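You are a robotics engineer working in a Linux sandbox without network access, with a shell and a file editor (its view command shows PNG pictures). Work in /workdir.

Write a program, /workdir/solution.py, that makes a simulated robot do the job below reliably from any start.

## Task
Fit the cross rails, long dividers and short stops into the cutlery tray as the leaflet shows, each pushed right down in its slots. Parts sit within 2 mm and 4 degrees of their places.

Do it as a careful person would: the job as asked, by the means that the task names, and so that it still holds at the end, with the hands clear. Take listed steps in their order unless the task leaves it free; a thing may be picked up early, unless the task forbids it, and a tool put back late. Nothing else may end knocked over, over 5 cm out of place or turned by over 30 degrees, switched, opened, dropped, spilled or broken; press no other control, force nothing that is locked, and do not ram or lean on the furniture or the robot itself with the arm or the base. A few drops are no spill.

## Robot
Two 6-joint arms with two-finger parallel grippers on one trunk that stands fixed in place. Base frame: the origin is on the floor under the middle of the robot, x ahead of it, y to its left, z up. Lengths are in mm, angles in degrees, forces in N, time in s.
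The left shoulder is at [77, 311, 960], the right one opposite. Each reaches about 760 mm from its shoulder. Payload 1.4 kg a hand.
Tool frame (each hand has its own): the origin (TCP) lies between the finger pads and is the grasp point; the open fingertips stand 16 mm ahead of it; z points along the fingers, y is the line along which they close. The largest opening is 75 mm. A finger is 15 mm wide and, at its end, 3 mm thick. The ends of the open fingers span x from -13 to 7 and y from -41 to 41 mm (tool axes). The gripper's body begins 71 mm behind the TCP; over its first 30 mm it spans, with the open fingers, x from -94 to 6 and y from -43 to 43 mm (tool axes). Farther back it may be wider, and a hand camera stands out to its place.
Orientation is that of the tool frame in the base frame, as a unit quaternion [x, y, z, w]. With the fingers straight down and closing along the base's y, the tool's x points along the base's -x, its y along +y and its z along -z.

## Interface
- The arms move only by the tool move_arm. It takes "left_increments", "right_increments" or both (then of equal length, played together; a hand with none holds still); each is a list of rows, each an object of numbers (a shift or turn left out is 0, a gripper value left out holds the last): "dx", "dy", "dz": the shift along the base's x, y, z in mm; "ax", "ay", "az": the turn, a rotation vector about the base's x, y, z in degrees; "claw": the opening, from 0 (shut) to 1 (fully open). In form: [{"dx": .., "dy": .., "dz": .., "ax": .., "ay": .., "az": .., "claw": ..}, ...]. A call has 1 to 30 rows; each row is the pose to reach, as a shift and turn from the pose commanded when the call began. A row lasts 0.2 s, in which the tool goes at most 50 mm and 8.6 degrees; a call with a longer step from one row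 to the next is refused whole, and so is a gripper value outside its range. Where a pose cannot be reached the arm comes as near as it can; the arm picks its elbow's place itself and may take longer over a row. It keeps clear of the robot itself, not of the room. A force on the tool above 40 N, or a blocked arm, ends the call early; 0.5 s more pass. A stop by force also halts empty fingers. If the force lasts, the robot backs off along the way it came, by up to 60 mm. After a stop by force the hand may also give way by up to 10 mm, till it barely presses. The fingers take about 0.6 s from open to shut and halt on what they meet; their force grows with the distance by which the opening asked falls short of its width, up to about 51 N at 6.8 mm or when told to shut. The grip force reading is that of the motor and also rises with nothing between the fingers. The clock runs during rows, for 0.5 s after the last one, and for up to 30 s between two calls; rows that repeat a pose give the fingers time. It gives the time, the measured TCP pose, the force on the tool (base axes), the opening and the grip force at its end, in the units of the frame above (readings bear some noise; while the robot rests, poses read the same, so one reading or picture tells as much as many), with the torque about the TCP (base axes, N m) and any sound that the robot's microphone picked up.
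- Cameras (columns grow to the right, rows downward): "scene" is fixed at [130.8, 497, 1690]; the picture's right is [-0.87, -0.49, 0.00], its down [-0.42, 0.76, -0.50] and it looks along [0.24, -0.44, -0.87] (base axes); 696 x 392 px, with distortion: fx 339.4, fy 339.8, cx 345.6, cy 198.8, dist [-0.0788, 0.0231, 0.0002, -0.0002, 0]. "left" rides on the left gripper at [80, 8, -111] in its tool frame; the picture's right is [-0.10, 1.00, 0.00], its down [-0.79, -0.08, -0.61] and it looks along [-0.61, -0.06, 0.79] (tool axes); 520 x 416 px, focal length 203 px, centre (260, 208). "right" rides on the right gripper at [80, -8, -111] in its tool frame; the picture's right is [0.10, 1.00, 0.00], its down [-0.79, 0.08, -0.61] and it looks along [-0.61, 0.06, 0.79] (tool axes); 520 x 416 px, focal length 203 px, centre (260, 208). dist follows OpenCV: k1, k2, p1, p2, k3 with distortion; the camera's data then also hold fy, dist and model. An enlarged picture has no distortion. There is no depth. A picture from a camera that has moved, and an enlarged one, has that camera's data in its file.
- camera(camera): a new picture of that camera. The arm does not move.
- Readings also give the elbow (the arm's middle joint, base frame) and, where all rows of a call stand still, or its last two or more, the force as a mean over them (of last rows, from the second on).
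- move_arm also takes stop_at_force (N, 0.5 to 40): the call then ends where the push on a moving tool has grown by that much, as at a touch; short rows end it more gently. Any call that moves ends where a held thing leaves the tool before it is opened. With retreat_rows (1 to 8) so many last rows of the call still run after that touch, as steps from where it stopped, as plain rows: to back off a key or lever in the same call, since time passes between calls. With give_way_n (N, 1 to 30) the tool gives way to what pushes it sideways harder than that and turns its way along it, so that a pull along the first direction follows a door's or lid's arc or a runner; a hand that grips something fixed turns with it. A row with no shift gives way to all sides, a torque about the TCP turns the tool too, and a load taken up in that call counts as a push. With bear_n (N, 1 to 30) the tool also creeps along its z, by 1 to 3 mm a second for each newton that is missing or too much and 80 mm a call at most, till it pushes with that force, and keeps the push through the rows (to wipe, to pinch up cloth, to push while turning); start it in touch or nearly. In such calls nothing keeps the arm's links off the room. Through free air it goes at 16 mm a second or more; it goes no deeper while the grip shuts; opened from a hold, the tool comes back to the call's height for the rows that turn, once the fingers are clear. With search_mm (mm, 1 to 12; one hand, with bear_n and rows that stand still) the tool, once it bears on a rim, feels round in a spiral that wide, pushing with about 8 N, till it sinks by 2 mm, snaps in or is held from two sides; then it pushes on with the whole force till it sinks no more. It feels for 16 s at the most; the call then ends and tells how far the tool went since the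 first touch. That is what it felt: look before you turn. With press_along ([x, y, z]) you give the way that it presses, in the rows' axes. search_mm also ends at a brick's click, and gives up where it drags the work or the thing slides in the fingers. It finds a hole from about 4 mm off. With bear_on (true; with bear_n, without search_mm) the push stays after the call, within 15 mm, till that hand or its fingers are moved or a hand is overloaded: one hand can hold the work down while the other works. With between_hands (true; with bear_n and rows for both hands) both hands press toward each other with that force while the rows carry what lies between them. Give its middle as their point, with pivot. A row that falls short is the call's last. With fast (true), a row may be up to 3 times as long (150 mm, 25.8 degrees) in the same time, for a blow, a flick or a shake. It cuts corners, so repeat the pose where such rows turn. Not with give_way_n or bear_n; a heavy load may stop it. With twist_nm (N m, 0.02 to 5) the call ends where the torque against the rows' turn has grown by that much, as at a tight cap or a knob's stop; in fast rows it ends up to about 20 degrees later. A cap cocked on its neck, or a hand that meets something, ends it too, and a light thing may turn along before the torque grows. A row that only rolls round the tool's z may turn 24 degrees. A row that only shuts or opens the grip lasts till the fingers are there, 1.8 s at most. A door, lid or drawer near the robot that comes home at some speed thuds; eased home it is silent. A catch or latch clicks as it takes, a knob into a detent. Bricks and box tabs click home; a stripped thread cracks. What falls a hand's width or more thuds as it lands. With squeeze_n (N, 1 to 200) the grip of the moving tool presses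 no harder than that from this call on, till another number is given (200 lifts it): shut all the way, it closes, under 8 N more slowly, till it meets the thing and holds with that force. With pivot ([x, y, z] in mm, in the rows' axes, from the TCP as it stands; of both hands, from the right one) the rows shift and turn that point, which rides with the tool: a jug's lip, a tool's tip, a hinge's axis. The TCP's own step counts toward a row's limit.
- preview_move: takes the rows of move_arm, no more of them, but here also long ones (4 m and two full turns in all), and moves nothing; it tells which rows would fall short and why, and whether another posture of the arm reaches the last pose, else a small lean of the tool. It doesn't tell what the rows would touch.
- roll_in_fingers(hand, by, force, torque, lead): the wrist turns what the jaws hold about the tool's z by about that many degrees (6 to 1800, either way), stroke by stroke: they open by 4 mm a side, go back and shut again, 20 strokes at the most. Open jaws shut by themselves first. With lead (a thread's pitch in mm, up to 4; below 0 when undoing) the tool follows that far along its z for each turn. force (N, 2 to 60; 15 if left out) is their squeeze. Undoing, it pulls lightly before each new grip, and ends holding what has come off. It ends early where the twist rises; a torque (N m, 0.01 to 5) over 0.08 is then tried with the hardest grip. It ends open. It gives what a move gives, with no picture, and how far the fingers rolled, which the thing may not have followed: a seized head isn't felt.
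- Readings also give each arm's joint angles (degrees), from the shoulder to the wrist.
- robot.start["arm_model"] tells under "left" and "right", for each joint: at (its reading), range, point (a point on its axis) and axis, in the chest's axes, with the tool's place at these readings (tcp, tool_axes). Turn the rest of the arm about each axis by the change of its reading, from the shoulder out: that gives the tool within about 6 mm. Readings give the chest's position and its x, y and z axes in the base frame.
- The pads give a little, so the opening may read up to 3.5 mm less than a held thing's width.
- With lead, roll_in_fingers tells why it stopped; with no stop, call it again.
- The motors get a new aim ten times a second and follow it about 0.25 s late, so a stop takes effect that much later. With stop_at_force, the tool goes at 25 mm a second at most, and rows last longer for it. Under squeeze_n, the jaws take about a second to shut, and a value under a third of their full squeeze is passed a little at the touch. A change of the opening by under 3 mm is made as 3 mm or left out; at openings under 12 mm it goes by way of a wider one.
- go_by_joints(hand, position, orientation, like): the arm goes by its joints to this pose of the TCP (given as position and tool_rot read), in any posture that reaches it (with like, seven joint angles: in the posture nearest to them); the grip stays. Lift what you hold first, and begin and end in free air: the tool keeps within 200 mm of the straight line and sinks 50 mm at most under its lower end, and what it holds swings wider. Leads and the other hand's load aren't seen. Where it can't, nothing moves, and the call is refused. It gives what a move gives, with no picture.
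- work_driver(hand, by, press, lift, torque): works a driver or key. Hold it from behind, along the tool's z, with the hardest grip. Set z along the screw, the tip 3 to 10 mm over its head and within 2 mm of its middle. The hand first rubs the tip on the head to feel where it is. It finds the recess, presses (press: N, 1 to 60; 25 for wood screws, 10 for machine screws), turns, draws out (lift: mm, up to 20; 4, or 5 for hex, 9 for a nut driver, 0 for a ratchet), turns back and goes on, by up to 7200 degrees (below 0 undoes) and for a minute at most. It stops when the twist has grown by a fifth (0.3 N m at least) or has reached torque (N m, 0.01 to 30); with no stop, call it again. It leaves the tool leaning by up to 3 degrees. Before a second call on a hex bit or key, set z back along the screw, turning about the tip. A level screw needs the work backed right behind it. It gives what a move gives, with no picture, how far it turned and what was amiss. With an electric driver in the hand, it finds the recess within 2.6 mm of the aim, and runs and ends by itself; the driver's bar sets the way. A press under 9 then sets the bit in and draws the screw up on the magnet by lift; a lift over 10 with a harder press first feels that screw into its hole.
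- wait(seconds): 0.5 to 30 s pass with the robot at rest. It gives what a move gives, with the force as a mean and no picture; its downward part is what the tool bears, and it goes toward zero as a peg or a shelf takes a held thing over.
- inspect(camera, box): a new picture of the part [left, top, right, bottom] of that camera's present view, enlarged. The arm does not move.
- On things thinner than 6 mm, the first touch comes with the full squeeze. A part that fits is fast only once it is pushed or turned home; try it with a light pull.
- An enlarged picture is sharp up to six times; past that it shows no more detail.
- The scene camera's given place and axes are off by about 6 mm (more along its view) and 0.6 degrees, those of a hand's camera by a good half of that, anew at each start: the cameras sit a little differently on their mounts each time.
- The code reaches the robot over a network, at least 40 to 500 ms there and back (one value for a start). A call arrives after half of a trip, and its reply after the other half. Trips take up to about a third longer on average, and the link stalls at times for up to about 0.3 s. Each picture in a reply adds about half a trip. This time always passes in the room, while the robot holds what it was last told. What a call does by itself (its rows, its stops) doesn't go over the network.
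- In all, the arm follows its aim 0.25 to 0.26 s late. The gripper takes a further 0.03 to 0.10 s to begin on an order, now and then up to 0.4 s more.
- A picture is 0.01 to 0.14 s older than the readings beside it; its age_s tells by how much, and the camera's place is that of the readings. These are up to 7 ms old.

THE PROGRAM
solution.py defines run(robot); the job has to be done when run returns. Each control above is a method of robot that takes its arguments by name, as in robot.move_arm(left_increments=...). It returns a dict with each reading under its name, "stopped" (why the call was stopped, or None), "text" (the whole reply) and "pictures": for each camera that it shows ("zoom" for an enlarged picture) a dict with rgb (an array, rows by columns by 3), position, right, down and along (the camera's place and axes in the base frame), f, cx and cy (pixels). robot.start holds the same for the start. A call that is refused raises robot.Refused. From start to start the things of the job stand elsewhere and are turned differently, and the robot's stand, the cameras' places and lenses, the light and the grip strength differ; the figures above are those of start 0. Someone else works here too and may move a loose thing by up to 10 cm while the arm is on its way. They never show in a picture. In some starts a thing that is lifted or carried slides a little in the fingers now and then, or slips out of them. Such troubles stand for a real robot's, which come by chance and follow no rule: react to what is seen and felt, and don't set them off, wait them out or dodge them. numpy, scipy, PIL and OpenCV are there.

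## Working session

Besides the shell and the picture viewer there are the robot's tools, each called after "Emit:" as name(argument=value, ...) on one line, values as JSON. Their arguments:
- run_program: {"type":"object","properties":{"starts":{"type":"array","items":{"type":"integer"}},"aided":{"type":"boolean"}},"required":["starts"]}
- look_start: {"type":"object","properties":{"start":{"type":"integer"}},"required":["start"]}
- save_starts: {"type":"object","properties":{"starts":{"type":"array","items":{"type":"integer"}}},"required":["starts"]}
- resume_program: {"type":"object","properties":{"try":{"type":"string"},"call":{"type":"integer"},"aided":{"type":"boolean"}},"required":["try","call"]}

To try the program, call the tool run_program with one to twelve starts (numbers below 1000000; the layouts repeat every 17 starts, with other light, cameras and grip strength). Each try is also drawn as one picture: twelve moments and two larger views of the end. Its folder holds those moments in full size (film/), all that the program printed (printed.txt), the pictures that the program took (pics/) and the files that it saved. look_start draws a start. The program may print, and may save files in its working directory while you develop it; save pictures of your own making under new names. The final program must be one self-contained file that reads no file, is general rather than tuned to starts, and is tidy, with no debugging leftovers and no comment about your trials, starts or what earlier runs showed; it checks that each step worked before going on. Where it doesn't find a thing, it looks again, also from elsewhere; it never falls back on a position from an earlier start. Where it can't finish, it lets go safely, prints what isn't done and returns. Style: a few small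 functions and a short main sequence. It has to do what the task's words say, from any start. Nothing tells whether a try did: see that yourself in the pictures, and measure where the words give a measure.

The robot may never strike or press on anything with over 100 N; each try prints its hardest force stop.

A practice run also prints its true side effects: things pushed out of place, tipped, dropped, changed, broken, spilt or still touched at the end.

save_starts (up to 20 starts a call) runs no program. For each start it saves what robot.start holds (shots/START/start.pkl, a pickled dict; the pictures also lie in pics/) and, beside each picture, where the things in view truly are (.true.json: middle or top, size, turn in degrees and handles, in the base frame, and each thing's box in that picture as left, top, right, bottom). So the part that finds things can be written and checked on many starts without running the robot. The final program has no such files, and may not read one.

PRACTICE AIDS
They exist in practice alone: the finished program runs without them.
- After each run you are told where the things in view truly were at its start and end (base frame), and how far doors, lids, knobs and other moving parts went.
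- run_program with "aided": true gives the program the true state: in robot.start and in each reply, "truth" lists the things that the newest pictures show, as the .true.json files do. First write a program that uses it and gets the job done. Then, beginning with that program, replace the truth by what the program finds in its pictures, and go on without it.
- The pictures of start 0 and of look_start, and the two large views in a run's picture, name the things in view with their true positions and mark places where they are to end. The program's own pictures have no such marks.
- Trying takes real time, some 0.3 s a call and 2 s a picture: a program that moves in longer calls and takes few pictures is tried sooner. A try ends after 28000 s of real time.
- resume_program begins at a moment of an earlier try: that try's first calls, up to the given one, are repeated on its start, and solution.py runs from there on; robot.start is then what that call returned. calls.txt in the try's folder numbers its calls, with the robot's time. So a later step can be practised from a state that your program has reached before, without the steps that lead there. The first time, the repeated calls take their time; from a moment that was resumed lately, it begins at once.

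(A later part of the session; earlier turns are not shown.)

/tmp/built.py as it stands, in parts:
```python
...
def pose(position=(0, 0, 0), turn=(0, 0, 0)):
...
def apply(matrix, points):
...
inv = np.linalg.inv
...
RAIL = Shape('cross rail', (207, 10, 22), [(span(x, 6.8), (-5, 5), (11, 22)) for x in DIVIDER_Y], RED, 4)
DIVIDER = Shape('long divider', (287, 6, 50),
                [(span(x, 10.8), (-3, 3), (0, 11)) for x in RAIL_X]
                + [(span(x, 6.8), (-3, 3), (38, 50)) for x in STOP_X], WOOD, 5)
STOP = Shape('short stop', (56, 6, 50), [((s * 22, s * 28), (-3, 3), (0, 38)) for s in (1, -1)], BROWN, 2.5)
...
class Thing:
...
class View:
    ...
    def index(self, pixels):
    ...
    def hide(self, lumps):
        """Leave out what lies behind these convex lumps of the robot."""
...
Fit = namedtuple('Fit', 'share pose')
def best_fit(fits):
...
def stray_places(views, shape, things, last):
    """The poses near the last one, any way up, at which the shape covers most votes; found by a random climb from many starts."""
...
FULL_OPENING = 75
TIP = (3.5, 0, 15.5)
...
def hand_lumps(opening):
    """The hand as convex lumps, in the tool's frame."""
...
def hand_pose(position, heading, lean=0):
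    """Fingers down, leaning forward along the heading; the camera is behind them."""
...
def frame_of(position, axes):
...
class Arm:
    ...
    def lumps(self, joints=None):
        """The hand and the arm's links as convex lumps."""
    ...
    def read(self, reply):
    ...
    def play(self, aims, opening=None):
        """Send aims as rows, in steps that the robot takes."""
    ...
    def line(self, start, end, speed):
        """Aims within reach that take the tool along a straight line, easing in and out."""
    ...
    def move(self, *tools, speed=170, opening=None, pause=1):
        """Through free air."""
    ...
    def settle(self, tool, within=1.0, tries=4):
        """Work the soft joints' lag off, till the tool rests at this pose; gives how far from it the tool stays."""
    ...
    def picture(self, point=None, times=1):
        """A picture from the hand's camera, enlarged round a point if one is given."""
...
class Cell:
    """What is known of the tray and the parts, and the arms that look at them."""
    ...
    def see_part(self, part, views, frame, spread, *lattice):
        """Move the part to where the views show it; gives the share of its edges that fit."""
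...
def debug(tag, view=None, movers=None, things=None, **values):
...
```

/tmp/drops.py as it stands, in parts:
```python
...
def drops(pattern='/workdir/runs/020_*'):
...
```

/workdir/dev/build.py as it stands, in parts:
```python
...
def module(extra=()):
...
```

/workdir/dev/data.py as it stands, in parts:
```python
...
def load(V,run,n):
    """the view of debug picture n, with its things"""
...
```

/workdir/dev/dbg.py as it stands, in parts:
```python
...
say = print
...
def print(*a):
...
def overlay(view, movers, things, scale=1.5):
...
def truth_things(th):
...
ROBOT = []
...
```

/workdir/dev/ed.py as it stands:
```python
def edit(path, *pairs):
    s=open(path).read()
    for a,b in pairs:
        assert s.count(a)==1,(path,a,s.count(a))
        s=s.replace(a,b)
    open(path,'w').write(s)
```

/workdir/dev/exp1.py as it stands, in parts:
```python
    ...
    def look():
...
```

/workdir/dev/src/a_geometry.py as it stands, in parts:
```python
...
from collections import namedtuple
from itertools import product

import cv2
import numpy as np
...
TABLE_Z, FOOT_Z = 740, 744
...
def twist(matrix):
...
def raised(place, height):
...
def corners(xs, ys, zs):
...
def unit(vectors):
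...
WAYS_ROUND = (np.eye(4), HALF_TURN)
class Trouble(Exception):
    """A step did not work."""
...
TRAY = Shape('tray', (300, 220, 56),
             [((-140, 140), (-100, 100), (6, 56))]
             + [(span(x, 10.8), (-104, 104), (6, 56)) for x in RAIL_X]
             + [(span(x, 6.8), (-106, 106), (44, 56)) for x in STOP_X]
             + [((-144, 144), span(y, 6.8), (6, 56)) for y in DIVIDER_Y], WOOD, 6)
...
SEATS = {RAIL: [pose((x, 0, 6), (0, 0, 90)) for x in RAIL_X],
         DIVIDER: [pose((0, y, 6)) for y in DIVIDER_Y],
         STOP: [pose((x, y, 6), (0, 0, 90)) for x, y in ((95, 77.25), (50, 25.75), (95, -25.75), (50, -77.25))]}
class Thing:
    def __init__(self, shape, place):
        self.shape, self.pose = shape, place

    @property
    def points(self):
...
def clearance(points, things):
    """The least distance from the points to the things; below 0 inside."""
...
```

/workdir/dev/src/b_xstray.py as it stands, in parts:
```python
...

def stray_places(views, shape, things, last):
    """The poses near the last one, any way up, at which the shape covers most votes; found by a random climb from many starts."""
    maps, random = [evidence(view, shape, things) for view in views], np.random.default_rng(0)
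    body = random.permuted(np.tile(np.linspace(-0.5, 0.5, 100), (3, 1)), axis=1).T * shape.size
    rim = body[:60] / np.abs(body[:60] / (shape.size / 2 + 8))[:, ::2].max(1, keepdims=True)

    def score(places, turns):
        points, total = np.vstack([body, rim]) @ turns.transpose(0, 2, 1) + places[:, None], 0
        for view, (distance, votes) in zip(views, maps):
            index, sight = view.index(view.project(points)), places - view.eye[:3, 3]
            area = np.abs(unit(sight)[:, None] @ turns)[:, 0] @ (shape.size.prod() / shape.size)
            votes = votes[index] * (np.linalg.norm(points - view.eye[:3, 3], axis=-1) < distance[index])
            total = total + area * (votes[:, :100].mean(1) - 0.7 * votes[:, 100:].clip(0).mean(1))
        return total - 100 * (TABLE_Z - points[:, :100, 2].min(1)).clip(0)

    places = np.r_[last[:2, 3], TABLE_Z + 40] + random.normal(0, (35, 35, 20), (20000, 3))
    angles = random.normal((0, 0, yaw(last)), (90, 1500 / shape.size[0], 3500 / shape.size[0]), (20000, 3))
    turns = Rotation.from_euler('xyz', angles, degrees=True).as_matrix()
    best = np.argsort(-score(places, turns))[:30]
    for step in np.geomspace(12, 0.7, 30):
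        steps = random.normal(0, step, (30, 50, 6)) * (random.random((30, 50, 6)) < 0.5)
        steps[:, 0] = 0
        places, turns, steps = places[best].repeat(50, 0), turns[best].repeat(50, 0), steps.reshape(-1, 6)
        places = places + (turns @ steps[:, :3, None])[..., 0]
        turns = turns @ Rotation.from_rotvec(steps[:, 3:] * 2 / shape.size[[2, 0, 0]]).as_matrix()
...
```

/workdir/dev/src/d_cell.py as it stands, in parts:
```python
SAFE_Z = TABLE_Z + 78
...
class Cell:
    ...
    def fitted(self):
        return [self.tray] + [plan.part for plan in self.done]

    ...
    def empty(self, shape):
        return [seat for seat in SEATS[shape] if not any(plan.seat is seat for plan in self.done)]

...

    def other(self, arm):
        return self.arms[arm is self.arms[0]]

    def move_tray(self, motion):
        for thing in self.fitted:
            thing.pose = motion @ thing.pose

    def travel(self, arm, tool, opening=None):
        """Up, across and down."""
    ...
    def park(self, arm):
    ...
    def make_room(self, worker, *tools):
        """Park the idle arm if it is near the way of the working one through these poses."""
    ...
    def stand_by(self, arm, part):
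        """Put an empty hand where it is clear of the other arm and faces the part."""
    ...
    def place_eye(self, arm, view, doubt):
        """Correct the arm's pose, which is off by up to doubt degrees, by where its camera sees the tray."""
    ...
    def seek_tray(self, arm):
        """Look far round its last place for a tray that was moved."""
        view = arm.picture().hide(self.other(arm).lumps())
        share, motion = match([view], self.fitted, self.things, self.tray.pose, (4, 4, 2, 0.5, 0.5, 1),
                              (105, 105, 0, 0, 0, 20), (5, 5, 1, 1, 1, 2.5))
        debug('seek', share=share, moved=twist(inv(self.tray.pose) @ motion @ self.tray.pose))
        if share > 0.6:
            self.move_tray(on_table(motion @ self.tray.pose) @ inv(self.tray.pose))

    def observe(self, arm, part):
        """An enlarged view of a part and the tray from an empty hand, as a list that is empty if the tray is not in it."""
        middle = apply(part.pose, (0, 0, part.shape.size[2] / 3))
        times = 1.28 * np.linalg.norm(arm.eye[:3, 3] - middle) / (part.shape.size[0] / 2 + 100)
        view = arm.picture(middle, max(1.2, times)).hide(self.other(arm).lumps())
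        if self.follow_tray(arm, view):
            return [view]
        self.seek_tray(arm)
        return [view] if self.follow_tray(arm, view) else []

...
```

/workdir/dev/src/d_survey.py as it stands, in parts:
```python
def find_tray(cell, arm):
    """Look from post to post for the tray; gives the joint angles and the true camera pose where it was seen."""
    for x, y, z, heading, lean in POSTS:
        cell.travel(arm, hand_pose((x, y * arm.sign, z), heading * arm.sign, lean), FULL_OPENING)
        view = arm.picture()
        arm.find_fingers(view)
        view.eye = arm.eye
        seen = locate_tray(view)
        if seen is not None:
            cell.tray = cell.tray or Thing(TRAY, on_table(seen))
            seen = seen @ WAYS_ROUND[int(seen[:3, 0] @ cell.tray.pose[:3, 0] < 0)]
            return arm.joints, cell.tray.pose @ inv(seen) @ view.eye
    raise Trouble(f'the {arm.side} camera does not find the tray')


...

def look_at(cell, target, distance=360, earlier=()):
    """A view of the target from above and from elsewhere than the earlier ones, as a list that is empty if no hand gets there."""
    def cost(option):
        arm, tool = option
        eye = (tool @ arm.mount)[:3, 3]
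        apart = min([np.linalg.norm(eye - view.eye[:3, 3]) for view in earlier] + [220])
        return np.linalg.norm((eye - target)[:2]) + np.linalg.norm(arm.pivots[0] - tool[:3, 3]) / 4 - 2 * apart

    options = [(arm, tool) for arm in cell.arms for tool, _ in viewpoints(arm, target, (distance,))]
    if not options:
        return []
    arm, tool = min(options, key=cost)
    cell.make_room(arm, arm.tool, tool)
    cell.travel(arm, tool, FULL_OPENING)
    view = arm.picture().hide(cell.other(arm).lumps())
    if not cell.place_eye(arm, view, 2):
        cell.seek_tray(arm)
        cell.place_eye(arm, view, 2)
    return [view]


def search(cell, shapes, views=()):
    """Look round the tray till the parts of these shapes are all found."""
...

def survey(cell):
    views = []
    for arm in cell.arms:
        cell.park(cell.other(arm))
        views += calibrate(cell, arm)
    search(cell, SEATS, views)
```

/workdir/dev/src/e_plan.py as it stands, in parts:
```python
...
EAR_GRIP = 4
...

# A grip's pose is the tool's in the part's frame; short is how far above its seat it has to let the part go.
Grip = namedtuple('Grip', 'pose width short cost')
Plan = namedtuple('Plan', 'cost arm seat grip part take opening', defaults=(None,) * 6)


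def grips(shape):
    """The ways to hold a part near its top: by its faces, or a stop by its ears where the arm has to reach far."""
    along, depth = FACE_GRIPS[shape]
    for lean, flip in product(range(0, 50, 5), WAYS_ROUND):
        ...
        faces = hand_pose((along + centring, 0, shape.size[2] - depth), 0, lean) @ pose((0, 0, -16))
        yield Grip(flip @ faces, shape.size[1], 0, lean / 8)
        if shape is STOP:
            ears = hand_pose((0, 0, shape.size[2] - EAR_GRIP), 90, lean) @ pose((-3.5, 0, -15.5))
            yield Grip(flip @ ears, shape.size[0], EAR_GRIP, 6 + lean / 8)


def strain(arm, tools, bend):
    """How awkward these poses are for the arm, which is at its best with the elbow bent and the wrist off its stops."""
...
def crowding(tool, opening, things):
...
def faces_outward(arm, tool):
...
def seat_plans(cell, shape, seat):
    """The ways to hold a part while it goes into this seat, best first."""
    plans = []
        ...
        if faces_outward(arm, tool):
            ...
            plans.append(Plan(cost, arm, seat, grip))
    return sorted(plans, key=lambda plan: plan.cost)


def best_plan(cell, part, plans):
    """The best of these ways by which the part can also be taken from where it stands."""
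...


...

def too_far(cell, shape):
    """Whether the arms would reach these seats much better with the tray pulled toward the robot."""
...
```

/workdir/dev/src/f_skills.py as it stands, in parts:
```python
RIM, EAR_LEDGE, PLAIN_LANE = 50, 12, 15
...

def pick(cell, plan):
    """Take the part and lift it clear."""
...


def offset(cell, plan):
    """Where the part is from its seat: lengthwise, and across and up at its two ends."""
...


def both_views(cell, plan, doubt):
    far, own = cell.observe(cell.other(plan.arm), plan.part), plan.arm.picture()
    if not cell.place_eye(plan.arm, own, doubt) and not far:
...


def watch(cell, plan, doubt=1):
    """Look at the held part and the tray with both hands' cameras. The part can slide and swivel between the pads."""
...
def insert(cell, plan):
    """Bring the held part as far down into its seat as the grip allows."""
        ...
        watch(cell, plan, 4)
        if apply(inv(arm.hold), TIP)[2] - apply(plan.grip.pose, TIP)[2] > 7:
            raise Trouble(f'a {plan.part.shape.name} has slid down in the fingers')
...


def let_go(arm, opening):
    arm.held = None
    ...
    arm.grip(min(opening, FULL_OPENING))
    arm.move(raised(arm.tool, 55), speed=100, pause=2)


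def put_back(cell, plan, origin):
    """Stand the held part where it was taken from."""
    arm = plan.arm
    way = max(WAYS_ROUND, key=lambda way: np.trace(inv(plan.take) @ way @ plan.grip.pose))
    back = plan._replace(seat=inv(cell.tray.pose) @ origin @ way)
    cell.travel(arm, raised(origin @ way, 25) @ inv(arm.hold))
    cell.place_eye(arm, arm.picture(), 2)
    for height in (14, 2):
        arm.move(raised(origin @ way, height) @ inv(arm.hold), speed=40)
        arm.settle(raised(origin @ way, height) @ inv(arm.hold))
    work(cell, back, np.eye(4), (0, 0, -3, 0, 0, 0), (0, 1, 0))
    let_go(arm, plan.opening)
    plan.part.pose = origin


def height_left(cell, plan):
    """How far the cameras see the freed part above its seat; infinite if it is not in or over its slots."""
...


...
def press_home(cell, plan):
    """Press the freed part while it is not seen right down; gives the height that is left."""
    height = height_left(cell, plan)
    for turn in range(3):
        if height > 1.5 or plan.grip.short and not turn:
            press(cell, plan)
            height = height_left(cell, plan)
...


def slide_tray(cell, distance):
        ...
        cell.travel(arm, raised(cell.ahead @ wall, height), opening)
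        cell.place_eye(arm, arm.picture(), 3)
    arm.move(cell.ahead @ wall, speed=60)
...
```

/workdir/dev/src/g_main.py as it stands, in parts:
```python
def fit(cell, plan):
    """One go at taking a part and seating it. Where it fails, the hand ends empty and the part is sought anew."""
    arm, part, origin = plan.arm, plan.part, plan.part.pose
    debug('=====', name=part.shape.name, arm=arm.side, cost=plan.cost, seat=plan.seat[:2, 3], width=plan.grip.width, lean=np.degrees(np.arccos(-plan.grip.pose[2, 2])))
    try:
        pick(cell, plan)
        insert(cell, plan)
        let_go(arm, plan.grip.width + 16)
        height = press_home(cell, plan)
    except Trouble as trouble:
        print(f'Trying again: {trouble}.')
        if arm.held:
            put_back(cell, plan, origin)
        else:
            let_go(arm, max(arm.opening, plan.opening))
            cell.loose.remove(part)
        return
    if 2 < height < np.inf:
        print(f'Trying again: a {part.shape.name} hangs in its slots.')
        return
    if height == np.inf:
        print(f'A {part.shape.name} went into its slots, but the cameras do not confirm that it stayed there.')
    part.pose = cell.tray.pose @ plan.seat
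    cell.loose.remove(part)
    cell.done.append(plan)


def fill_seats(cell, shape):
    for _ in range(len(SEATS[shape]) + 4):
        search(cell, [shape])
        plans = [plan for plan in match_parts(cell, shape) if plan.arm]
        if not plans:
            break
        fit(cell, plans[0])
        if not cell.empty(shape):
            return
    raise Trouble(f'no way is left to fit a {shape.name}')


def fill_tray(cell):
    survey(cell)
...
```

```bash
cd /workdir/dev; cat > /tmp/stray.py <<'E'
MIX_UPS = {RAIL: [(roll, 0, 0) for roll in (0, 180)],
           DIVIDER: [(0, 0, 0), (180, 0, 0), (0, 180, 0), (0, 0, 180)],
           STOP: [(0, pitch, 0) for pitch in (0, 90, 180, 270)]}


def find_stray(cell, part, views):
    shape = part.shape
    middle, turns = pose((0, 0, shape.size[2] / 2)), np.degrees(2 / shape.size[[2, 0, 0]])
    places = stray_places(views, shape, cell.things, part.pose)
    cell.loose.append(part)

    def fitted(place, reach):
        part.pose = place
        share = cell.see_part(part, views, place @ middle, np.r_[4, 4, 4, 4 * turns], np.r_[reach, reach, reach, reach * turns], np.r_[3, 3, 3, 3 * turns])
        return Fit(share, part.pose)

    best = best_fit(fitted(place @ pose(turn=turn) @ inv(middle), 3) for place in places[:3] for turn in MIX_UPS[shape])
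    fits = [fitted(best.pose @ middle @ pose(turn=turn) @ inv(middle), 3) for turn in MIX_UPS[shape]]
    say('   ', [round(f.share, 2) for f in fits])
    best = best_fit(fits)
    part.pose = best.pose
    return best.share
E
cat > /tmp/t9.py <<'E'
import sys,time; sys.path[:0]=['/tmp','/workdir/dev']
import numpy as np,cv2,build,data,os
from drops import drops
os.chdir('/tmp')
V=build.module(['dbg.py','../../tmp/stray.py'])
V.debug=lambda tag,*a,**k: None
D=drops()
S={s.name:s for s in (V.RAIL,V.DIVIDER,V.STOP)}
for i in map(int,sys.argv[1:]) if sys.argv[1:] else range(len(D)):
    d=D[i]; shape=S[d['name']]
    ns=[n for n,s in d['eyes'] if s>0.68]
    if len(ns)<2: continue
    L=[data.load(V,d['run'],n) for n in ns]
    views,things=[l[0] for l in L],L[-1][1]
    cell=V.Cell.__new__(V.Cell); cell.tray=things[0]; cell.done=[]; cell.loose=things[1:]
    t=time.time()
    part=V.Thing(shape,things[0].pose@V.pose(d['inj'][:3],d['inj'][3:]))
    share=V.find_stray(cell,part,views)
    tt=d['truth'][0]; T=V.pose((*tt[0][:2],740),(0,0,tt[1]+90))@V.inv(things[0].pose)@part.pose
    c=V.apply(T,(0,0,shape.size[2]/2))
    tr=min([t for t in d['truth'][1:]],key=lambda t:np.linalg.norm(t[0]-c))
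    print(i,d['name'],'share %.2f'%share,'err',np.round(c-tr[0],1),'tilt',round(np.degrees(np.arccos(T[2,2]))),'true',tr[2],'t %.1f'%(time.time()-t),flush=True)
    cv2.imwrite('/tmp/s%02d.png'%i,np.hstack([V.overlay(v,[part],cell.things)[:400] for v in views]))
E
cd /tmp; export OMP_NUM_THREADS=1; (python3 t9.py $(seq 0 14) > a.txt &  python3 t9.py $(seq 15 29) > b.txt; wait); cat a.txt b.txt
```

```text
    [np.float64(0.96), np.float64(0.89)]
0 cross rail share 0.96 err [-0.   0.4 -0.4] tilt 1 true 0 t 10.0
    [np.float64(0.62), np.float64(0.56), np.float64(0.57), np.float64(0.58)]
1 long divider share 0.62 err [-19.7  -0.7  -2.6] tilt 88 true 90 t 10.8
    [np.float64(0.66), np.float64(0.51), np.float64(0.65), np.float64(0.49)]
2 short stop share 0.66 err [  4.4   2.8 -10.1] tilt 97 true 62 t 9.1
    [np.float64(0.61), np.float64(0.49), np.float64(0.59), np.float64(0.59)]
3 short stop share 0.61 err [ -2.    5.3 -13.5] tilt 141 true 4 t 9.4
    [np.float64(0.63), np.float64(0.59), np.float64(0.59), np.float64(0.55)]
4 short stop share 0.63 err [2.5 3.5 7.3] tilt 85 true 83 t 9.4
    [np.float64(0.79), np.float64(0.7)]
5 cross rail share 0.79 err [ 0.6 -0.  -1.4] tilt 54 true 53 t 10.4
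    [np.float64(0.94), np.float64(0.68), np.float64(0.74), np.float64(0.67)]
6 long divider share 0.94 err [ 0.6 -0.2  0. ] tilt 1 true 0 t 10.4
    [np.float64(0.78), np.float64(0.68), np.float64(0.74), np.float64(0.59)]
7 short stop share 0.78 err [ 0.5  0.4 -0.9] tilt 1 true 0 t 9.3
    [np.float64(0.71), np.float64(0.59), np.float64(0.6), np.float64(0.62)]
8 short stop share 0.71 err [-3.9 -1.  -0.2] tilt 10 true 0 t 9.0
    [np.float64(0.67), np.float64(0.51), np.float64(0.51), np.float64(0.51)]
9 short stop share 0.67 err [ 0.8  0.6 -1.1] tilt 56 true 56 t 8.9
    [np.float64(0.93), np.float64(0.73)]
10 cross rail share 0.93 err [ 1.  -0.4 -4.1] tilt 157 true 155 t 9.8
    [np.float64(0.88), np.float64(0.64), np.float64(0.73), np.float64(0.64)]
11 long divider share 0.88 err [ 0.2 -0.2  0.7] tilt 88 true 90 t 7.2
    [np.float64(0.84), np.float64(0.66), np.float64(0.71), np.float64(0.67)]
12 short stop share 0.84 err [ 0.1 -0.2 -0.1] tilt 0 true 0 t 8.7
    [np.float64(0.88), np.float64(0.72), np.float64(0.76), np.float64(0.69)]
13 short stop share 0.88 err [0.2 0.2 0.2] tilt 0 true 0 t 8.2
    [np.float64(0.86), np.float64(0.53), np.float64(0.72), np.float64(0.52)]
14 short stop share 0.86 err [ 0.5  2.  -2. ] tilt 82 true 82 t 8.0
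    [np.float64(0.92), np.float64(0.74)]
15 cross rail share 0.92 err [ 1.  -0.2 -1.2] tilt 67 true 67 t 10.3
    [np.float64(0.95), np.float64(0.78), np.float64(0.77), np.float64(0.75)]
16 long divider share 0.95 err [ 0.6 -0.1 -1. ] tilt 10 true 10 t 10.9
    [np.float64(0.86), np.float64(0.64), np.float64(0.76), np.float64(0.67)]
17 short stop share 0.86 err [ 1.2  0.8 -1. ] tilt 1 true 0 t 9.2
    [np.float64(0.66), np.float64(0.53), np.float64(0.6), np.float64(0.6)]
18 short stop share 0.66 err [ 5.1 -0.1 -0.4] tilt 11 true 0 t 9.1
    [np.float64(0.78), np.float64(0.59), np.float64(0.6), np.float64(0.57)]
19 short stop share 0.78 err [ 0.8 -0.5 -1.1] tilt 45 true 44 t 8.9
    [np.float64(0.94), np.float64(0.8)]
20 cross rail share 0.94 err [ 0.4 -0.1 -0.9] tilt 94 true 93 t 10.8
    [np.float64(0.94), np.float64(0.68), np.float64(0.73), np.float64(0.68)]
22 short stop share 0.94 err [ 0.8  0.7 -1.5] tilt 116 true 116 t 6.9
    [np.float64(0.52), np.float64(0.47), np.float64(0.53), np.float64(0.54)]
24 short stop share 0.54 err [ -71.8 -166.1  -11.1] tilt 148 true 0 t 6.4
    [np.float64(0.86), np.float64(0.69)]
25 cross rail share 0.86 err [-0.1 -0.3 -0.8] tilt 89 true 90 t 10.5
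    [np.float64(0.87), np.float64(0.69), np.float64(0.68), np.float64(0.7)]
26 long divider share 0.87 err [ 0.1  0.5 -0.1] tilt 0 true 0 t 10.3
    [np.float64(0.87), np.float64(0.67), np.float64(0.82), np.float64(0.66)]
27 short stop share 0.87 err [ 0.7 -0.3 -1.2] tilt 1 true 0 t 8.7
    [np.float64(0.88), np.float64(0.58), np.float64(0.73), np.float64(0.49)]
28 short stop share 0.88 err [ 0.5  0.1 -0.7] tilt 86 true 86 t 9.1
    [np.float64(0.64), np.float64(0.54), np.float64(0.63), np.float64(0.42)]
29 short stop share 0.64 err [-18.2 -95.3 -53.2] tilt 84 true 44 t 8.7
```

```bash
cd /workdir; cat /tmp/slips.py | head -30; python3 /tmp/slips.py runs/01[6-9]_* runs/020_* | cut -c1-200 | head -70; grep -h SAID runs/020_*/log.txt | grep -v slipped | cut -c1-150
```

```text
import sys,re,numpy as np
for d in sys.argv[1:]:
    try: L=open(d+'/log.txt').read().split('\n')
    except: continue
    prev=None; k=0; out=[]
    for l in L:
        if '=====' in l: prev=None; k+=1; name=re.search(r'name=(\w+ \w+)',l); name=name.group(1)[-4:] if name else ''; n=0
        if ' shut ' in l:
            m=re.search(r'miss=\[([^\]]*)\]',l); prev=np.array(m.group(1).split(),float) if m else None
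        m=re.search(r'slip=\[([^\]]*)\]',l)
        if m:
            v=np.array(m.group(1).split(),float); n+=1
            if prev is not None and (np.abs(v-prev)[[0,2]].max()>3 or abs(v[4]-prev[4])>3): out.append(f'{k}{name}#{n}:{np.round((v-prev)[[0,2,4]],0).astype(int).tolist()}')
            prev=v
        if 'left the tool' in l: out.append(f'{k}{name}#{n}:DROP')
    print(d,k,' '.join(out))
runs/016_start17 0 
runs/016_start18 0 
runs/016_start22 0 
runs/016_start23 0 
runs/016_start30 0 
runs/016_start33 0 
runs/019_start14 9 4ider#1:[4, -5, 0] 5ider#1:[-3, 4, 0]
runs/019_start17 10 1rail#1:[4, -6, 0] 3ider#1:[4, -1, 0] 3ider#6:[-6, 0, 10] 3ider#7:[1, 1, 12] 3ider#13:[3, 2, -4] 3ider#14:[0, 0, -6] 4ider#1:[4, -4, 1] 8stop#3:DROP
runs/019_start3 5 1rail#0:DROP 2rail#1:[2, 11, 0] 2rail#5:[1, 3, -10] 2rail#6:[1, -4, -4] 2rail#11:DROP
runs/019_start4 4 3ider#1:[6, -8, 0] 4ider#1:[4, -5, 0]
runs/019_start6 9 4ider#1:[4, -3, 0]
runs/019_start9 10 4ider#1:[2, -3, 0]
runs/020_start1 8 
runs/020_start10 8 3ider#1:[3, -3, 1] 4ider#1:[0, -4, 0] 4ider#2:[6, -2, 0] 5ider#1:[4, -2, 0]
runs/020_start12 8 3ider#1:[0, 1, 5]
runs/020_start2 8 3ider#1:[4, -5, 0]
runs/020_start5 8 3ider#1:[6, -12, 1] 3ider#2:[0, 4, 2] 3ider#4:[-2, 5, 0] 4ider#1:[-4, -2, 2]
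runs/020_start8 8 3ider#1:[4, -5, 0] 5ider#1:[4, -1, 0]
[193] SAID Trying again: a long divider does not go into its slots.
[159] SAID Trying again: a long divider is not where it stood.
[125] SAID A cross rail went into its slots, but the cameras do not confirm that it stayed there.
[160] SAID Trying again: neither camera sees the tray.
[230] SAID Trying again: neither camera sees the tray.
SAID a short stop is not where it stood
[58] SAID Trying again: the hand does not get to a cross rail.
```

```bash
cd /workdir/dev; cp -r src /tmp/src_before_recovery; python3 - <<'E'
from ed import edit
edit('src/a_geometry.py',
("""        self.shape, self.pose = shape, place
""","""        self.shape, self.pose, self.seat, self.strayed = shape, place, None, False
"""))
edit('src/b_xstray.py',
("def stray_places(views, shape, things, last):","def stray_places(views, shape, things, last, reach):"),
("random.normal(0, (35, 35, 20), (20000, 3))","random.normal(0, (reach, reach, 20), (20000, 3))"),
("(90, 1500 / shape.size[0], 3500 / shape.size[0])","(90, 1500 / shape.size[0], 100 * reach / shape.size[0])"),
)
edit('src/d_cell.py',
("[self.tray] + [plan.part for plan in self.done]","[self.tray] + self.done"),
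("if not any(plan.seat is seat for plan in self.done)]","if not any(part.seat is seat for part in self.done)]"),
("""    def other(self, arm):""","""    def tick_off(self, part, seat):
        part.pose, part.seat = self.tray.pose @ seat, seat
        self.done.append(part)

    def other(self, arm):"""))
edit('src/d_survey.py',
('''def look_at(cell, target, distance=360, earlier=()):''','''def look_at(cell, target, distance=360, earlier=(), times=None):'''),
('''        cell.place_eye(arm, view, 2)
    return [view]
''','''        cell.place_eye(arm, view, 2)
    return [arm.picture(target, times).hide(cell.other(arm).lumps()) if times else view]
'''),
('''def survey(cell):''','''def find_stray(cell, part, views, reach):
    """Add the part to the loose ones if the views show it, any way up, round its last place."""
    shape, last, others = part.shape, part.pose, cell.things
    middle, turns = pose((0, 0, shape.size[2] / 2)), np.degrees(2 / shape.size[[2, 0, 0]])

    def fitted(place, turn):
        part.pose, stride = place @ pose(turn=turn) @ inv(middle), np.r_[3, 3, 3, 3 * turns]
        share = cell.see_part(part, views, part.pose @ middle, 1.3 * stride, stride * (1 + shape.size[0] // 40, 1, 1, 1, 1, 1), stride)
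        return Fit(share + 0.03 * min(0, clearance(part.points, others) + 2), part.pose)

    places = stray_places(views, shape, others, last, reach)
    cell.loose.append(part)
    best = best_fit(fitted(place, turn) for place in places[:4] for turn in LOOK_ALIKES[shape])
    best = best_fit([fitted(best.pose @ middle, turn) for turn in LOOK_ALIKES[shape]])
    part.pose = best.pose
    for view in views:
        debug('stray', view, [part], cell.things, share=best.share, at=twist(inv(cell.tray.pose) @ part.pose), err=stray_error(cell, part))
    if best.share < 0.7:
        part.pose = last
        cell.loose.remove(part)
    return best.share >= 0.7


def recover(cell, part):
    """Look for a part that is no longer where it should be. It may also have dropped into a seat."""
    cell.loose.remove(part)
    part.strayed, target, views = True, np.r_[part.points.mean(0)[:2], TABLE_Z + 30], []
    for reach, distance, times in ((35, 300, 1.6), (35, 240, 1.6), (90, 380, 1.3)):
        for _ in range(3):
            views += look_at(cell, target, distance, views[-3:], times)
        if views and find_stray(cell, part, views[-3:], reach):
            break
    for seat, way in product(cell.empty(part.shape), WAYS_ROUND):
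        if np.linalg.norm(part.points - apply(cell.tray.pose @ seat @ way, part.shape.points), axis=1).max() < 3:
            cell.loose = [other for other in cell.loose if other is not part]
            return cell.tick_off(part, seat)


def survey(cell):'''),
('''def find_tray(cell, arm):''','''LOOK_ALIKES = {RAIL: [(0, 0, 0), (180, 0, 0)],
               DIVIDER: [(0, 0, 0), (180, 0, 0), (0, 180, 0), (0, 0, 180)],
               STOP: [(0, pitch, 0) for pitch in (0, 90, 180, 270)]}


def find_tray(cell, arm):'''))
s=open('src/e_plan.py').read()
a=s.index('def best_plan'); b=s.index('def too_far')
s=s[:a]+'''def takes(plan):
    return [flip @ plan.grip.pose for flip in (WAYS_ROUND[:1] if plan.part.shape is DIVIDER else WAYS_ROUND)]


def with_take(cell, plan, take, limit):
    """The plan, with the cost of taking its part from where it is in this way; infinite where it passes the limit."""
    tool, cost = plan.part.pose @ take, plan.cost
    if cost < limit and faces_outward(plan.arm, tool):
        cost += strain(plan.arm, [tool, raised(tool, 45)], 50)
        if cost < limit:
            others = [thing for thing in cell.things if thing is not plan.part]
            openings = [min(FULL_OPENING, plan.grip.width + room) for room in (22, 14, 8)]
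            penalty, opening = min((crowding(tool, opening, others) + 1.8 * i, opening) for i, opening in enumerate(openings))
            return plan._replace(cost=cost + penalty, take=take, opening=opening)
    return plan._replace(cost=np.inf)


def best_plan(cell, part, seat, plans):
    """The best of these ways by which the part can also be taken from where it is."""
    best = Plan(HOPELESS, seat=seat, part=part)
    for plan in plans:
        plan = plan._replace(part=part)
        for take in takes(plan):
            best = min(best, with_take(cell, plan, take, best.cost), key=by_cost)
    return best


def match_parts(cell, shape):
    """Plans for the empty seats of this kind, as far as there are parts, with the least cost in all."""
    parts = [part for part in cell.loose if part.shape is shape]
    ways = [(seat, seat_plans(cell, shape, seat)) for seat in cell.empty(shape)]
    plans = [[best_plan(cell, part, *way) for part in parts] for way in ways]
    return [plans[i][j] for i, j in zip(*linear_sum_assignment([[plan.cost for plan in row] for row in plans]))]


def hands_apart(giver, taker):
    """The room between two hands on one part, less a margin that grows toward their wrists."""
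    giving, taking = (np.vstack(hand_lumps(plan.grip.width + 14)) for plan in (giver, taker))
    distances = cKDTree(apply(giver.take, giving)).query(apply(taker.take, taking))[0]
    return (distances - 0.25 * np.linalg.norm(taking - TIP, axis=1)).min()


def meetings(cell, giver, taker):
    """Poses of the part over the tray at which each hand comes down on it from its own side."""
    first, second = giver.take[:3, 2], taker.take[:3, 2]
    down, across = unit(first + second), unit(first - second) * taker.arm.sign
    between = frame_of((giver.take + taker.take)[:3, 3] / 2, [np.cross(across, down), across, down])
    for heading, lean in product((0, -30, 30, -60, 60), (0, 25)):
        place = hand_pose(((cell.middle[0] + 380) / 2, cell.middle[1] / 2, SAFE_Z + 60), heading, lean) @ inv(between)
        yield raised(place, max(0, SAFE_Z + 10 - apply(place, giver.part.shape.points)[:, 2].min()))


def handover_plan(cell, direct):
    """The direct plan, or a better one in which the other hand picks the part up as it lies and passes it on."""
    best, part = direct, direct.part
    givers = [with_take(cell, Plan(HANDOVER + grip.cost, arm, None, grip, part), grip.pose, direct.cost)
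              for arm, grip in product(cell.arms, odd_grips(part.shape)) if (part.pose @ grip.pose)[2, 2] < -0.6]
    takers = [plan._replace(part=part) for plan in seat_plans(cell, part.shape, direct.seat)]
    takers = [plan._replace(take=take, opening=min(FULL_OPENING, plan.grip.width + 22)) for plan in takers for take in takes(plan)]
    pairs = [(giver, taker) for giver, taker in product(givers, takers)
             if giver.arm is not taker.arm and -0.6 < giver.take[:3, 2] @ taker.take[:3, 2] < 0.5]
    for giver, taker in sorted(pairs, key=lambda pair: pair[0].cost + pair[1].cost):
        if giver.cost + taker.cost > best.cost - 3:
            break
        cost = giver.cost + taker.cost + max(0, 6 - hands_apart(giver, taker)) ** 2
        for place in meetings(cell, giver, taker) if cost < best.cost else ():
            total = cost + strain(giver.arm, [place @ giver.take], 50)
            if total < best.cost:
                total += strain(taker.arm, [place @ raised(taker.take, height) for height in (0, 70)], 50)
                best = min(best, taker._replace(cost=total, giver=giver._replace(seat=inv(cell.tray.pose) @ place)), key=by_cost)
    return best


def next_plan(cell, shape):
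    """A part that strayed goes first, as it may lie in the way of the others."""
    plan = max(match_parts(cell, shape), key=lambda plan: plan.part.strayed, default=None)
    if plan and (plan.part.strayed or not plan.arm):
        plan = handover_plan(cell, plan)
    if not plan or not plan.arm:
        raise Trouble(f'no {shape.name} is left within sight and reach')
    return plan


'''+s[b:]
open('src/e_plan.py','w').write(s)
edit('src/e_plan.py',
('''# A grip's pose is the tool's in the part's frame; short is how far above its seat it has to let the part go.
Grip = namedtuple('Grip', 'pose width short cost')
Plan = namedtuple('Plan', 'cost arm seat grip part take opening', defaults=(None,) * 6)
''','''HANDOVER, HOPELESS = 15, 200
ODD_SPOTS = {RAIL: corners((-78, -25, 25, 78), 0, 0), DIVIDER: corners((-65, -35, 20, 72), 0, 0), STOP: corners((-10, 0, 10), 0, (-12, 0))}

# In the part's frame, pose is the tool's and away takes it clear; short is how far above its seat it has to let the part go.
Grip = namedtuple('Grip', 'pose width away short cost')
Plan = namedtuple('Plan', 'cost arm seat grip part take opening giver', defaults=(None,) * 7)
by_cost = attrgetter('cost')
'''),
("Grip(flip @ faces, shape.size[1], 0, lean / 8)","Grip(flip @ faces, shape.size[1], np.array([0, 0, depth + 14]), 0, lean / 8)"),
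("""Grip(flip @ ears, shape.size[0], EAR_GRIP, 6 + lean / 8)
""","""Grip(flip @ ears, shape.size[0], np.array([0, 0, EAR_GRIP + 14]), EAR_GRIP, 6 + lean / 8)


def odd_grips(shape):
    \"\"\"The ways to hold a part that has fallen over: across any of its sides that the hand spans, from all round.\"\"\"
    sides = [((0, 0, 0), shape.size[1]), ((90, 0, 0), shape.size[2])] + [((0, 0, 90), 44)] * (shape is STOP)
    for (across, width), spot, turn, flip in product(sides, ODD_SPOTS[shape], range(0, 360, 15), WAYS_ROUND):
        tips = pose(spot + (0, 0, shape.size[2] / 2), across) @ pose(turn=(0, turn, 0)) @ flip
        pad = apply(tips, corners((-6, 6), 0, (0, -4))) - (0, 0, shape.size[2] / 2)
        if abs(spot @ tips[:3, 1]) < 0.1 and (shape is STOP or abs(tips[0, 2]) < 0.75):
            deeper = min(2, (shape.size / 2 - 1 - np.abs(pad[pad @ tips[:3, 2] > spot @ tips[:3, 2] - 1]).max(0)) @ np.abs(tips[:3, 2]))
            yield Grip(tips @ pose(np.subtract((0, 0, deeper), TIP)), width, -35 * tips[:3, 2], 0, 0)
"""),
("key=lambda plan: plan.cost)","key=by_cost)"))
edit('src/a_geometry.py',("from itertools import product\n","from itertools import product\nfrom operator import attrgetter\n"))
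E
grep -n "odd_grips" -A12 src/e_plan.py | head -30
```

```text
26:def odd_grips(shape):
27-    """The ways to hold a part that has fallen over: across any of its sides that the hand spans, from all round."""
28-    sides = [((0, 0, 0), shape.size[1]), ((90, 0, 0), shape.size[2])] + [((0, 0, 90), 44)] * (shape is STOP)
29-    for (across, width), spot, turn, flip in product(sides, ODD_SPOTS[shape], range(0, 360, 15), WAYS_ROUND):
30-        tips = pose(spot + (0, 0, shape.size[2] / 2), across) @ pose(turn=(0, turn, 0)) @ flip
31-        pad = apply(tips, corners((-6, 6), 0, (0, -4))) - (0, 0, shape.size[2] / 2)
32-        if abs(spot @ tips[:3, 1]) < 0.1 and (shape is STOP or abs(tips[0, 2]) < 0.75):
33-            deeper = min(2, (shape.size / 2 - 1 - np.abs(pad[pad @ tips[:3, 2] > spot @ tips[:3, 2] - 1]).max(0)) @ np.abs(tips[:3, 2]))
34-            yield Grip(tips @ pose(np.subtract((0, 0, deeper), TIP)), width, -35 * tips[:3, 2], 0, 0)
35-
36-
37-def strain(arm, tools, bend):
38-    """How awkward these poses are for the arm, which is at its best with the elbow bent and the wrist off its stops."""
--
125:              for arm, grip in product(cell.arms, odd_grips(part.shape)) if (part.pose @ grip.pose)[2, 2] < -0.6]
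126-    takers = [plan._replace(part=part) for plan in seat_plans(cell, part.shape, direct.seat)]
127-    takers = [plan._replace(take=take, opening=min(FULL_OPENING, plan.grip.width + 22)) for plan in takers for take in takes(plan)]
128-    pairs = [(giver, taker) for giver, taker in product(givers, takers)
129-             if giver.arm is not taker.arm and -0.6 < giver.take[:3, 2] @ taker.take[:3, 2] < 0.5]
130-    for giver, taker in sorted(pairs, key=lambda pair: pair[0].cost + pair[1].cost):
131-        if giver.cost + taker.cost > best.cost - 3:
132-            break
133-        cost = giver.cost + taker.cost + max(0, 6 - hands_apart(giver, taker)) ** 2
134-        for place in meetings(cell, giver, taker) if cost < best.cost else ():
135-            total = cost + strain(giver.arm, [place @ giver.take], 50)
136-            if total < best.cost:
137-                total += strain(taker.arm, [place @ raised(taker.take, height) for height in (0, 70)], 50)
```

```bash
cd /workdir/dev; python3 - <<'E'
from ed import edit
s=open('src/e_plan.py').read()
a=s.index("        pad = apply(tips"); b=s.index("def strain")
s=s[:a]+'''        if abs(spot @ tips[:3, 1]) < 0.1 and (shape is STOP or abs(tips[0, 2]) < 0.75):
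            deeper = shape.size[1] / 2 - 1 - 5 * abs(tips[1, 0])
            yield Grip(tips @ pose(np.subtract((0, 0, deeper), TIP)), width, -35 * tips[:3, 2], 0, 0)


'''+s[b:]
open('src/e_plan.py','w').write(s)
s=open('src/f_skills.py').read()
a=s.index("def pick("); b=s.index("def offset(")
s=s[:a]+'''def grasp(cell, plan):
    """Line the hand up with the part by sight, and shut it."""
    arm, part, away, views = plan.arm, plan.part, plan.grip.away, []
    if part.shape is STOP:
        cell.stand_by(arm, part)
        views = cell.observe(arm, part)
    cell.travel(arm, part.pose @ pose(70 * unit(away)) @ plan.take, FULL_OPENING)
    views.append(cell.look(arm))
    cell.place_eye(arm, views[-1], 2)
    spread = (3, 3, 3, 2, 2, 2) if part.strayed else (3, 3, 2, 0.3, 0.3, 1)
    if cell.see_part(part, views, part.pose, spread, (12, 9, 3 + 6 * part.strayed, 0, 0, 2), (2, 1.5, 3, 1, 1, 1)) < 0.5:
        raise Trouble(f'a {part.shape.name} is not where it was')
    arm.move(part.pose @ pose(away) @ plan.take, speed=100, opening=plan.opening, pause=2)
    if cell.see_part(part, [cell.look(arm)], part.pose, (0.5, 2, 0.7, 0.3, 0.3, 1), (0, 3, 0, 0, 0, 0), (1, 1.5, 1, 1, 1, 1)) < 0.4:
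        raise Trouble(f'a {part.shape.name} is not under the hand')
    arm.move(part.pose @ plan.take, speed=60)
    if arm.settle(part.pose @ plan.take) > 5:
        raise Trouble(f'the hand does not get to a {part.shape.name}')
    arm.grip(0)
    debug('shut', miss=twist(inv(arm.tool) @ part.pose @ plan.take), w=arm.opening)
    if abs(arm.opening - plan.grip.width) > 3.5:
        raise Trouble(f'the fingers missed a {part.shape.name}')
    arm.held, arm.hold = part, inv(arm.tool) @ part.pose @ plan.take @ inv(plan.grip.pose)


def pick(cell, plan):
    """Take the part and lift it clear."""
    cell.make_room(plan.arm, raised(plan.part.pose @ plan.take, 60), raised(cell.tray.pose @ plan.seat @ plan.grip.pose, 70))
    grasp(cell, plan)
    plan.arm.move(raised(plan.arm.tool, 20), speed=50)


def hand_over(cell, plan):
    """One hand picks the part up as it lies and holds it out for the other to take by its top."""
    giver, part = plan.giver, plan.part
    cell.park(plan.arm)
    pick(cell, giver)
    cell.travel(giver.arm, cell.tray.pose @ giver.seat @ inv(giver.arm.hold))
    cell.stand_by(plan.arm, part)
    watch(cell, giver, 4)
    grasp(cell, plan)
    let_go(giver.arm, giver.grip.width + 20, -giver.arm.tool[:3, 2])
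    cell.park(giver.arm)


'''+s[b:]
open('src/f_skills.py','w').write(s)
edit('src/f_skills.py',
("far, own = cell.observe(cell.other(plan.arm), plan.part), plan.arm.picture()","far, own = cell.observe(cell.other(plan.arm), plan.part), cell.look(plan.arm)"),
("""        if apply(inv(arm.hold), TIP)[2] - apply(plan.grip.pose, TIP)[2] > 7:""","""        if plan.part.shape.size[2] - apply(inv(arm.hold), TIP)[2] < 8 and not plan.grip.short:"""),
('''def let_go(arm, opening):''','''def let_go(arm, opening, away=(0, 0, 1)):'''),
('''    arm.move(raised(arm.tool, 55), speed=100, pause=2)''','''    arm.move(pose(np.multiply(away, 55)) @ arm.tool, speed=100, pause=2)'''),
)
s=open('src/f_skills.py').read()
a=s.index("def put_back("); b=s.index("def height_left(")
s=s[:a]+'''def put_back(cell, plan, origin):
    """Set the held part down where it was taken from, or on the tray if that was the other hand."""
    arm = plan.arm
    place = cell.tray.pose @ raised(plan.seat, RIM) if plan.giver else origin @ plan.take @ inv(plan.grip.pose)
    cell.travel(arm, raised(place, 25) @ inv(arm.hold))
    cell.place_eye(arm, cell.look(arm), 2)
    for height in (14, 2):
        arm.move(raised(place, height) @ inv(arm.hold), speed=40)
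        arm.settle(raised(place, height) @ inv(arm.hold))
    arm.play(arm.line(arm.aim, raised(arm.aim, -8), 30))


'''+s[b:]
open('src/f_skills.py','w').write(s)
edit('src/f_skills.py',
('''    """Press the freed part while it is not seen right down; gives the height that is left."""''','''    """Press the freed part while it is not seen right down."""'''),
('''            height = height_left(cell, plan)
    return height
''','''            height = height_left(cell, plan)
    if height > 2:
        raise Trouble(f'a {plan.part.shape.name} is not seen right down in its slots')
'''),
("cell.place_eye(arm, arm.picture(), 3)","cell.place_eye(arm, cell.look(arm), 3)"))
edit('src/d_cell.py',
("""    def move_tray(self, motion):""","""    def look(self, arm, *enlarged):
        return arm.picture(*enlarged).hide(self.other(arm).lumps())

    def move_tray(self, motion):"""),
("view = arm.picture().hide(self.other(arm).lumps())","view = self.look(arm)"),
("view = arm.picture(middle, max(1.2, times)).hide(self.other(arm).lumps())","view = self.look(arm, middle, max(1.2, times))"))
edit('src/d_survey.py',
("view = arm.picture().hide(cell.other(arm).lumps())","view = cell.look(arm)"),
("[arm.picture(target, times).hide(cell.other(arm).lumps()) if times else view]","[cell.look(arm, target, times) if times else view]"))
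s=open('src/g_main.py').read()
b=s.index("def fill_tray(")
s='''def fit(cell, plan):
    """One go at taking a part and seating it."""
    debug('=====', name=plan.part.shape.name, arm=plan.arm.side, cost=plan.cost, seat=plan.seat[:2, 3], width=plan.grip.width, lean=np.degrees(np.arccos(-plan.grip.pose[2, 2])), giver=plan.giver.grip.width if plan.giver else 0)
    (hand_over if plan.giver else pick)(cell, plan)
    insert(cell, plan)
    let_go(plan.arm, plan.grip.width + 16)
    press_home(cell, plan)
    cell.loose.remove(plan.part)
    cell.tick_off(plan.part, plan.seat)


def free_hands(cell, plan, origin):
    """After a failed go, set the part down if it is still held, and open and lift the hands."""
    for step in filter(None, (plan, plan.giver)):
        if step.arm.held:
            with suppress(Trouble):
                put_back(cell, step, origin)
        let_go(step.arm, max(step.arm.opening, step.opening), unit(plan.part.pose[:3, :3] @ step.grip.away + (0, 0, 9)))
        if step.giver:
            cell.park(step.arm)


def fill_seats(cell, shape):
    for _ in range(len(SEATS[shape]) + 6):
        search(cell, [shape])
        plan = next_plan(cell, shape)
        origin = plan.part.pose
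        try:
            fit(cell, plan)
        except Trouble as trouble:
            print(f'Trying again: {trouble}.')
            free_hands(cell, plan, origin)
            recover(cell, plan.part)
        if not cell.empty(shape):
            return
    raise Trouble(f'too many tries at a {shape.name}')


'''+s[b:]
open('src/g_main.py','w').write(s)
edit('src/a_geometry.py',("from itertools import product\n","from contextlib import suppress\nfrom itertools import product\n"))
E
cat >> dbg.py <<'E'


def stray_error(cell, part):
    th = ROBOT[0].truth if ROBOT else None
    if not th:
        return 0
    th = th['things'] if isinstance(th, dict) else th
    trays = [t for t in truth_things(th) if t.shape is TRAY]
    same = [t for t in th if t['name'] == part.shape.name]
    if not trays or not same:
        return 0
    mine = trays[0].pose @ inv(cell.tray.pose) @ part.pose
    middle = apply(mine, (0, 0, part.shape.size[2] / 2))
    true = min(same, key=lambda t: np.linalg.norm(t['centre'] - middle))
    return np.r_[middle - true['centre'], np.degrees(np.arccos(mine[2, 2])), true['tilt']]
E
cat sim.py
```

```text
"""Kinematic stand-in for the robot, to catch errors offline (pictures are rendered from the model)."""
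import sys,pickle,numpy as np
sys.path.insert(0,'/workdir/dev')
from scipy.spatial.transform import Rotation
import build,draw
class Fake:
    class Refused(Exception): pass
    def __init__(s,V,i):
        s.V=V; s.seated=[]; s.start=pickle.load(open(f'/workdir/shots/{i}/start.pkl','rb'))
        import json
        th={}
        for c in ['scene','left','right']:
            for t in json.load(open(f'/workdir/shots/{i}/pics/000_{c}.true.json'))['things']: th[(t['name'],tuple(t['centre']))]=t
        s.start['truth']=list(th.values())
        s.things=draw.start_things(V,i)
        s.arms={k:V.Arm(s,k) for k in ('left','right')}
        s.state=dict(s.start); s.state['text']=''; s.state['stopped']=None
    def move_arm(s,**kw):
        V=s.V
        for k,a in s.arms.items():
            rows=kw.get(k+'_increments')
            if not rows: continue
            start=a.aim
            for r in rows:
                aim=V.nudged(start,np.array([r.get(n,0) for n in ('dx','dy','dz','ax','ay','az')]))
                a.joints,miss=a.inverse(aim,a.joints,a.limits)
                if 'claw' in r:
                    a.opening=r['claw']*75
                    if a.held and a.opening>12:
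                        t=a.held; a.held=None; a.riders=[]
                        tray=[x for x in s.things if x.shape is V.TRAY][0]
                        if t is tray: t.pose=V.on_table(t.pose)
                        else:
                            c=lambda p: np.linalg.norm(V.gap(t.pose,p)*(0.5,0.5,0.1,1,1,1))
                            p=min((tray.pose@seat@w for seat in V.SEATS[t.shape] for w in V.WAYS_ROUND),key=c)
                            if c(p)<80: t.pose=p; s.seated.append(t)
                    if r['claw']==0:
                        line=V.apply(a.tool,V.corners((0,-2),np.arange(-37,37,0.25),14))
                        for t in s.things:
                            if t in s.seated: continue
                            loc=V.apply(V.inv(t.pose),line)[:,None]
                            ins=((loc>t.shape.boxes[:,0])&(loc<t.shape.boxes[:,1])).all(2).any(1)
                            ys=V.apply(V.inv(a.tool),line[ins])[:,1]
                            if len(ys) and np.abs(ys).min()<4:
                                a.held=t; a.hold=V.inv(a.tool)@t.pose; a.opening=(np.ptp(ys) if np.abs(ys).max()<30 else t.shape.size[1] if t.shape is not V.TRAY else 10)-0.6
                                a.riders=[(x,V.inv(t.pose)@x.pose) for x in s.seated] if t.shape is V.TRAY else []
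            a.aim=aim; a.correct(np.eye(4))
            for x,rel in getattr(a,'riders',[]): x.pose=a.held.pose@rel
            t=a.tool; q=np.zeros(7); q[V.JOINTS]=a.joints
            s.state.update({k+'_position':t[:3,3].tolist(),k+'_tool_rot':Rotation.from_matrix(t[:3,:3]).as_quat().tolist(),k+'_joint angles':q.tolist(),k+'_gripper_width':a.opening})
        return dict(s.state)
    def render(s,side,f,cx,cy):
        V=s.V; a=s.arms[side]; eye=a.eye
        u,v=np.meshgrid(np.arange(0,520,2)+1,np.arange(0,416,2)+1)
        d=np.stack([(u-cx)/f,(v-cy)/f,np.ones(u.shape)],-1).reshape(-1,3)*300
        c=V.cast(eye[:3,3],V.apply(eye,d),s.things)[1].reshape(208,260,3)
        import cv2
        return dict(rgb=cv2.resize(c,(520,416),interpolation=cv2.INTER_LINEAR).astype(np.uint8),f=f,cx=cx,cy=cy)
    def camera(s,camera): return {'pictures':{camera:s.render(camera,203.3,260,208)}}
    def inspect(s,camera,box):
        if camera=='scene': return {'pictures':{'zoom':s.start['pictures']['scene']}}
        k=520/(box[2]-box[0]); return {'pictures':{'zoom':s.render(camera,203.3*k,(260-box[0])*k,(208-box[1])*k)}}
if __name__=='__main__':
    import os; os.makedirs('/tmp/sim',exist_ok=True); os.chdir('/tmp/sim')
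    V=build.module(sys.argv[2:]); V.run(Fake(V,int(sys.argv[1])))
```

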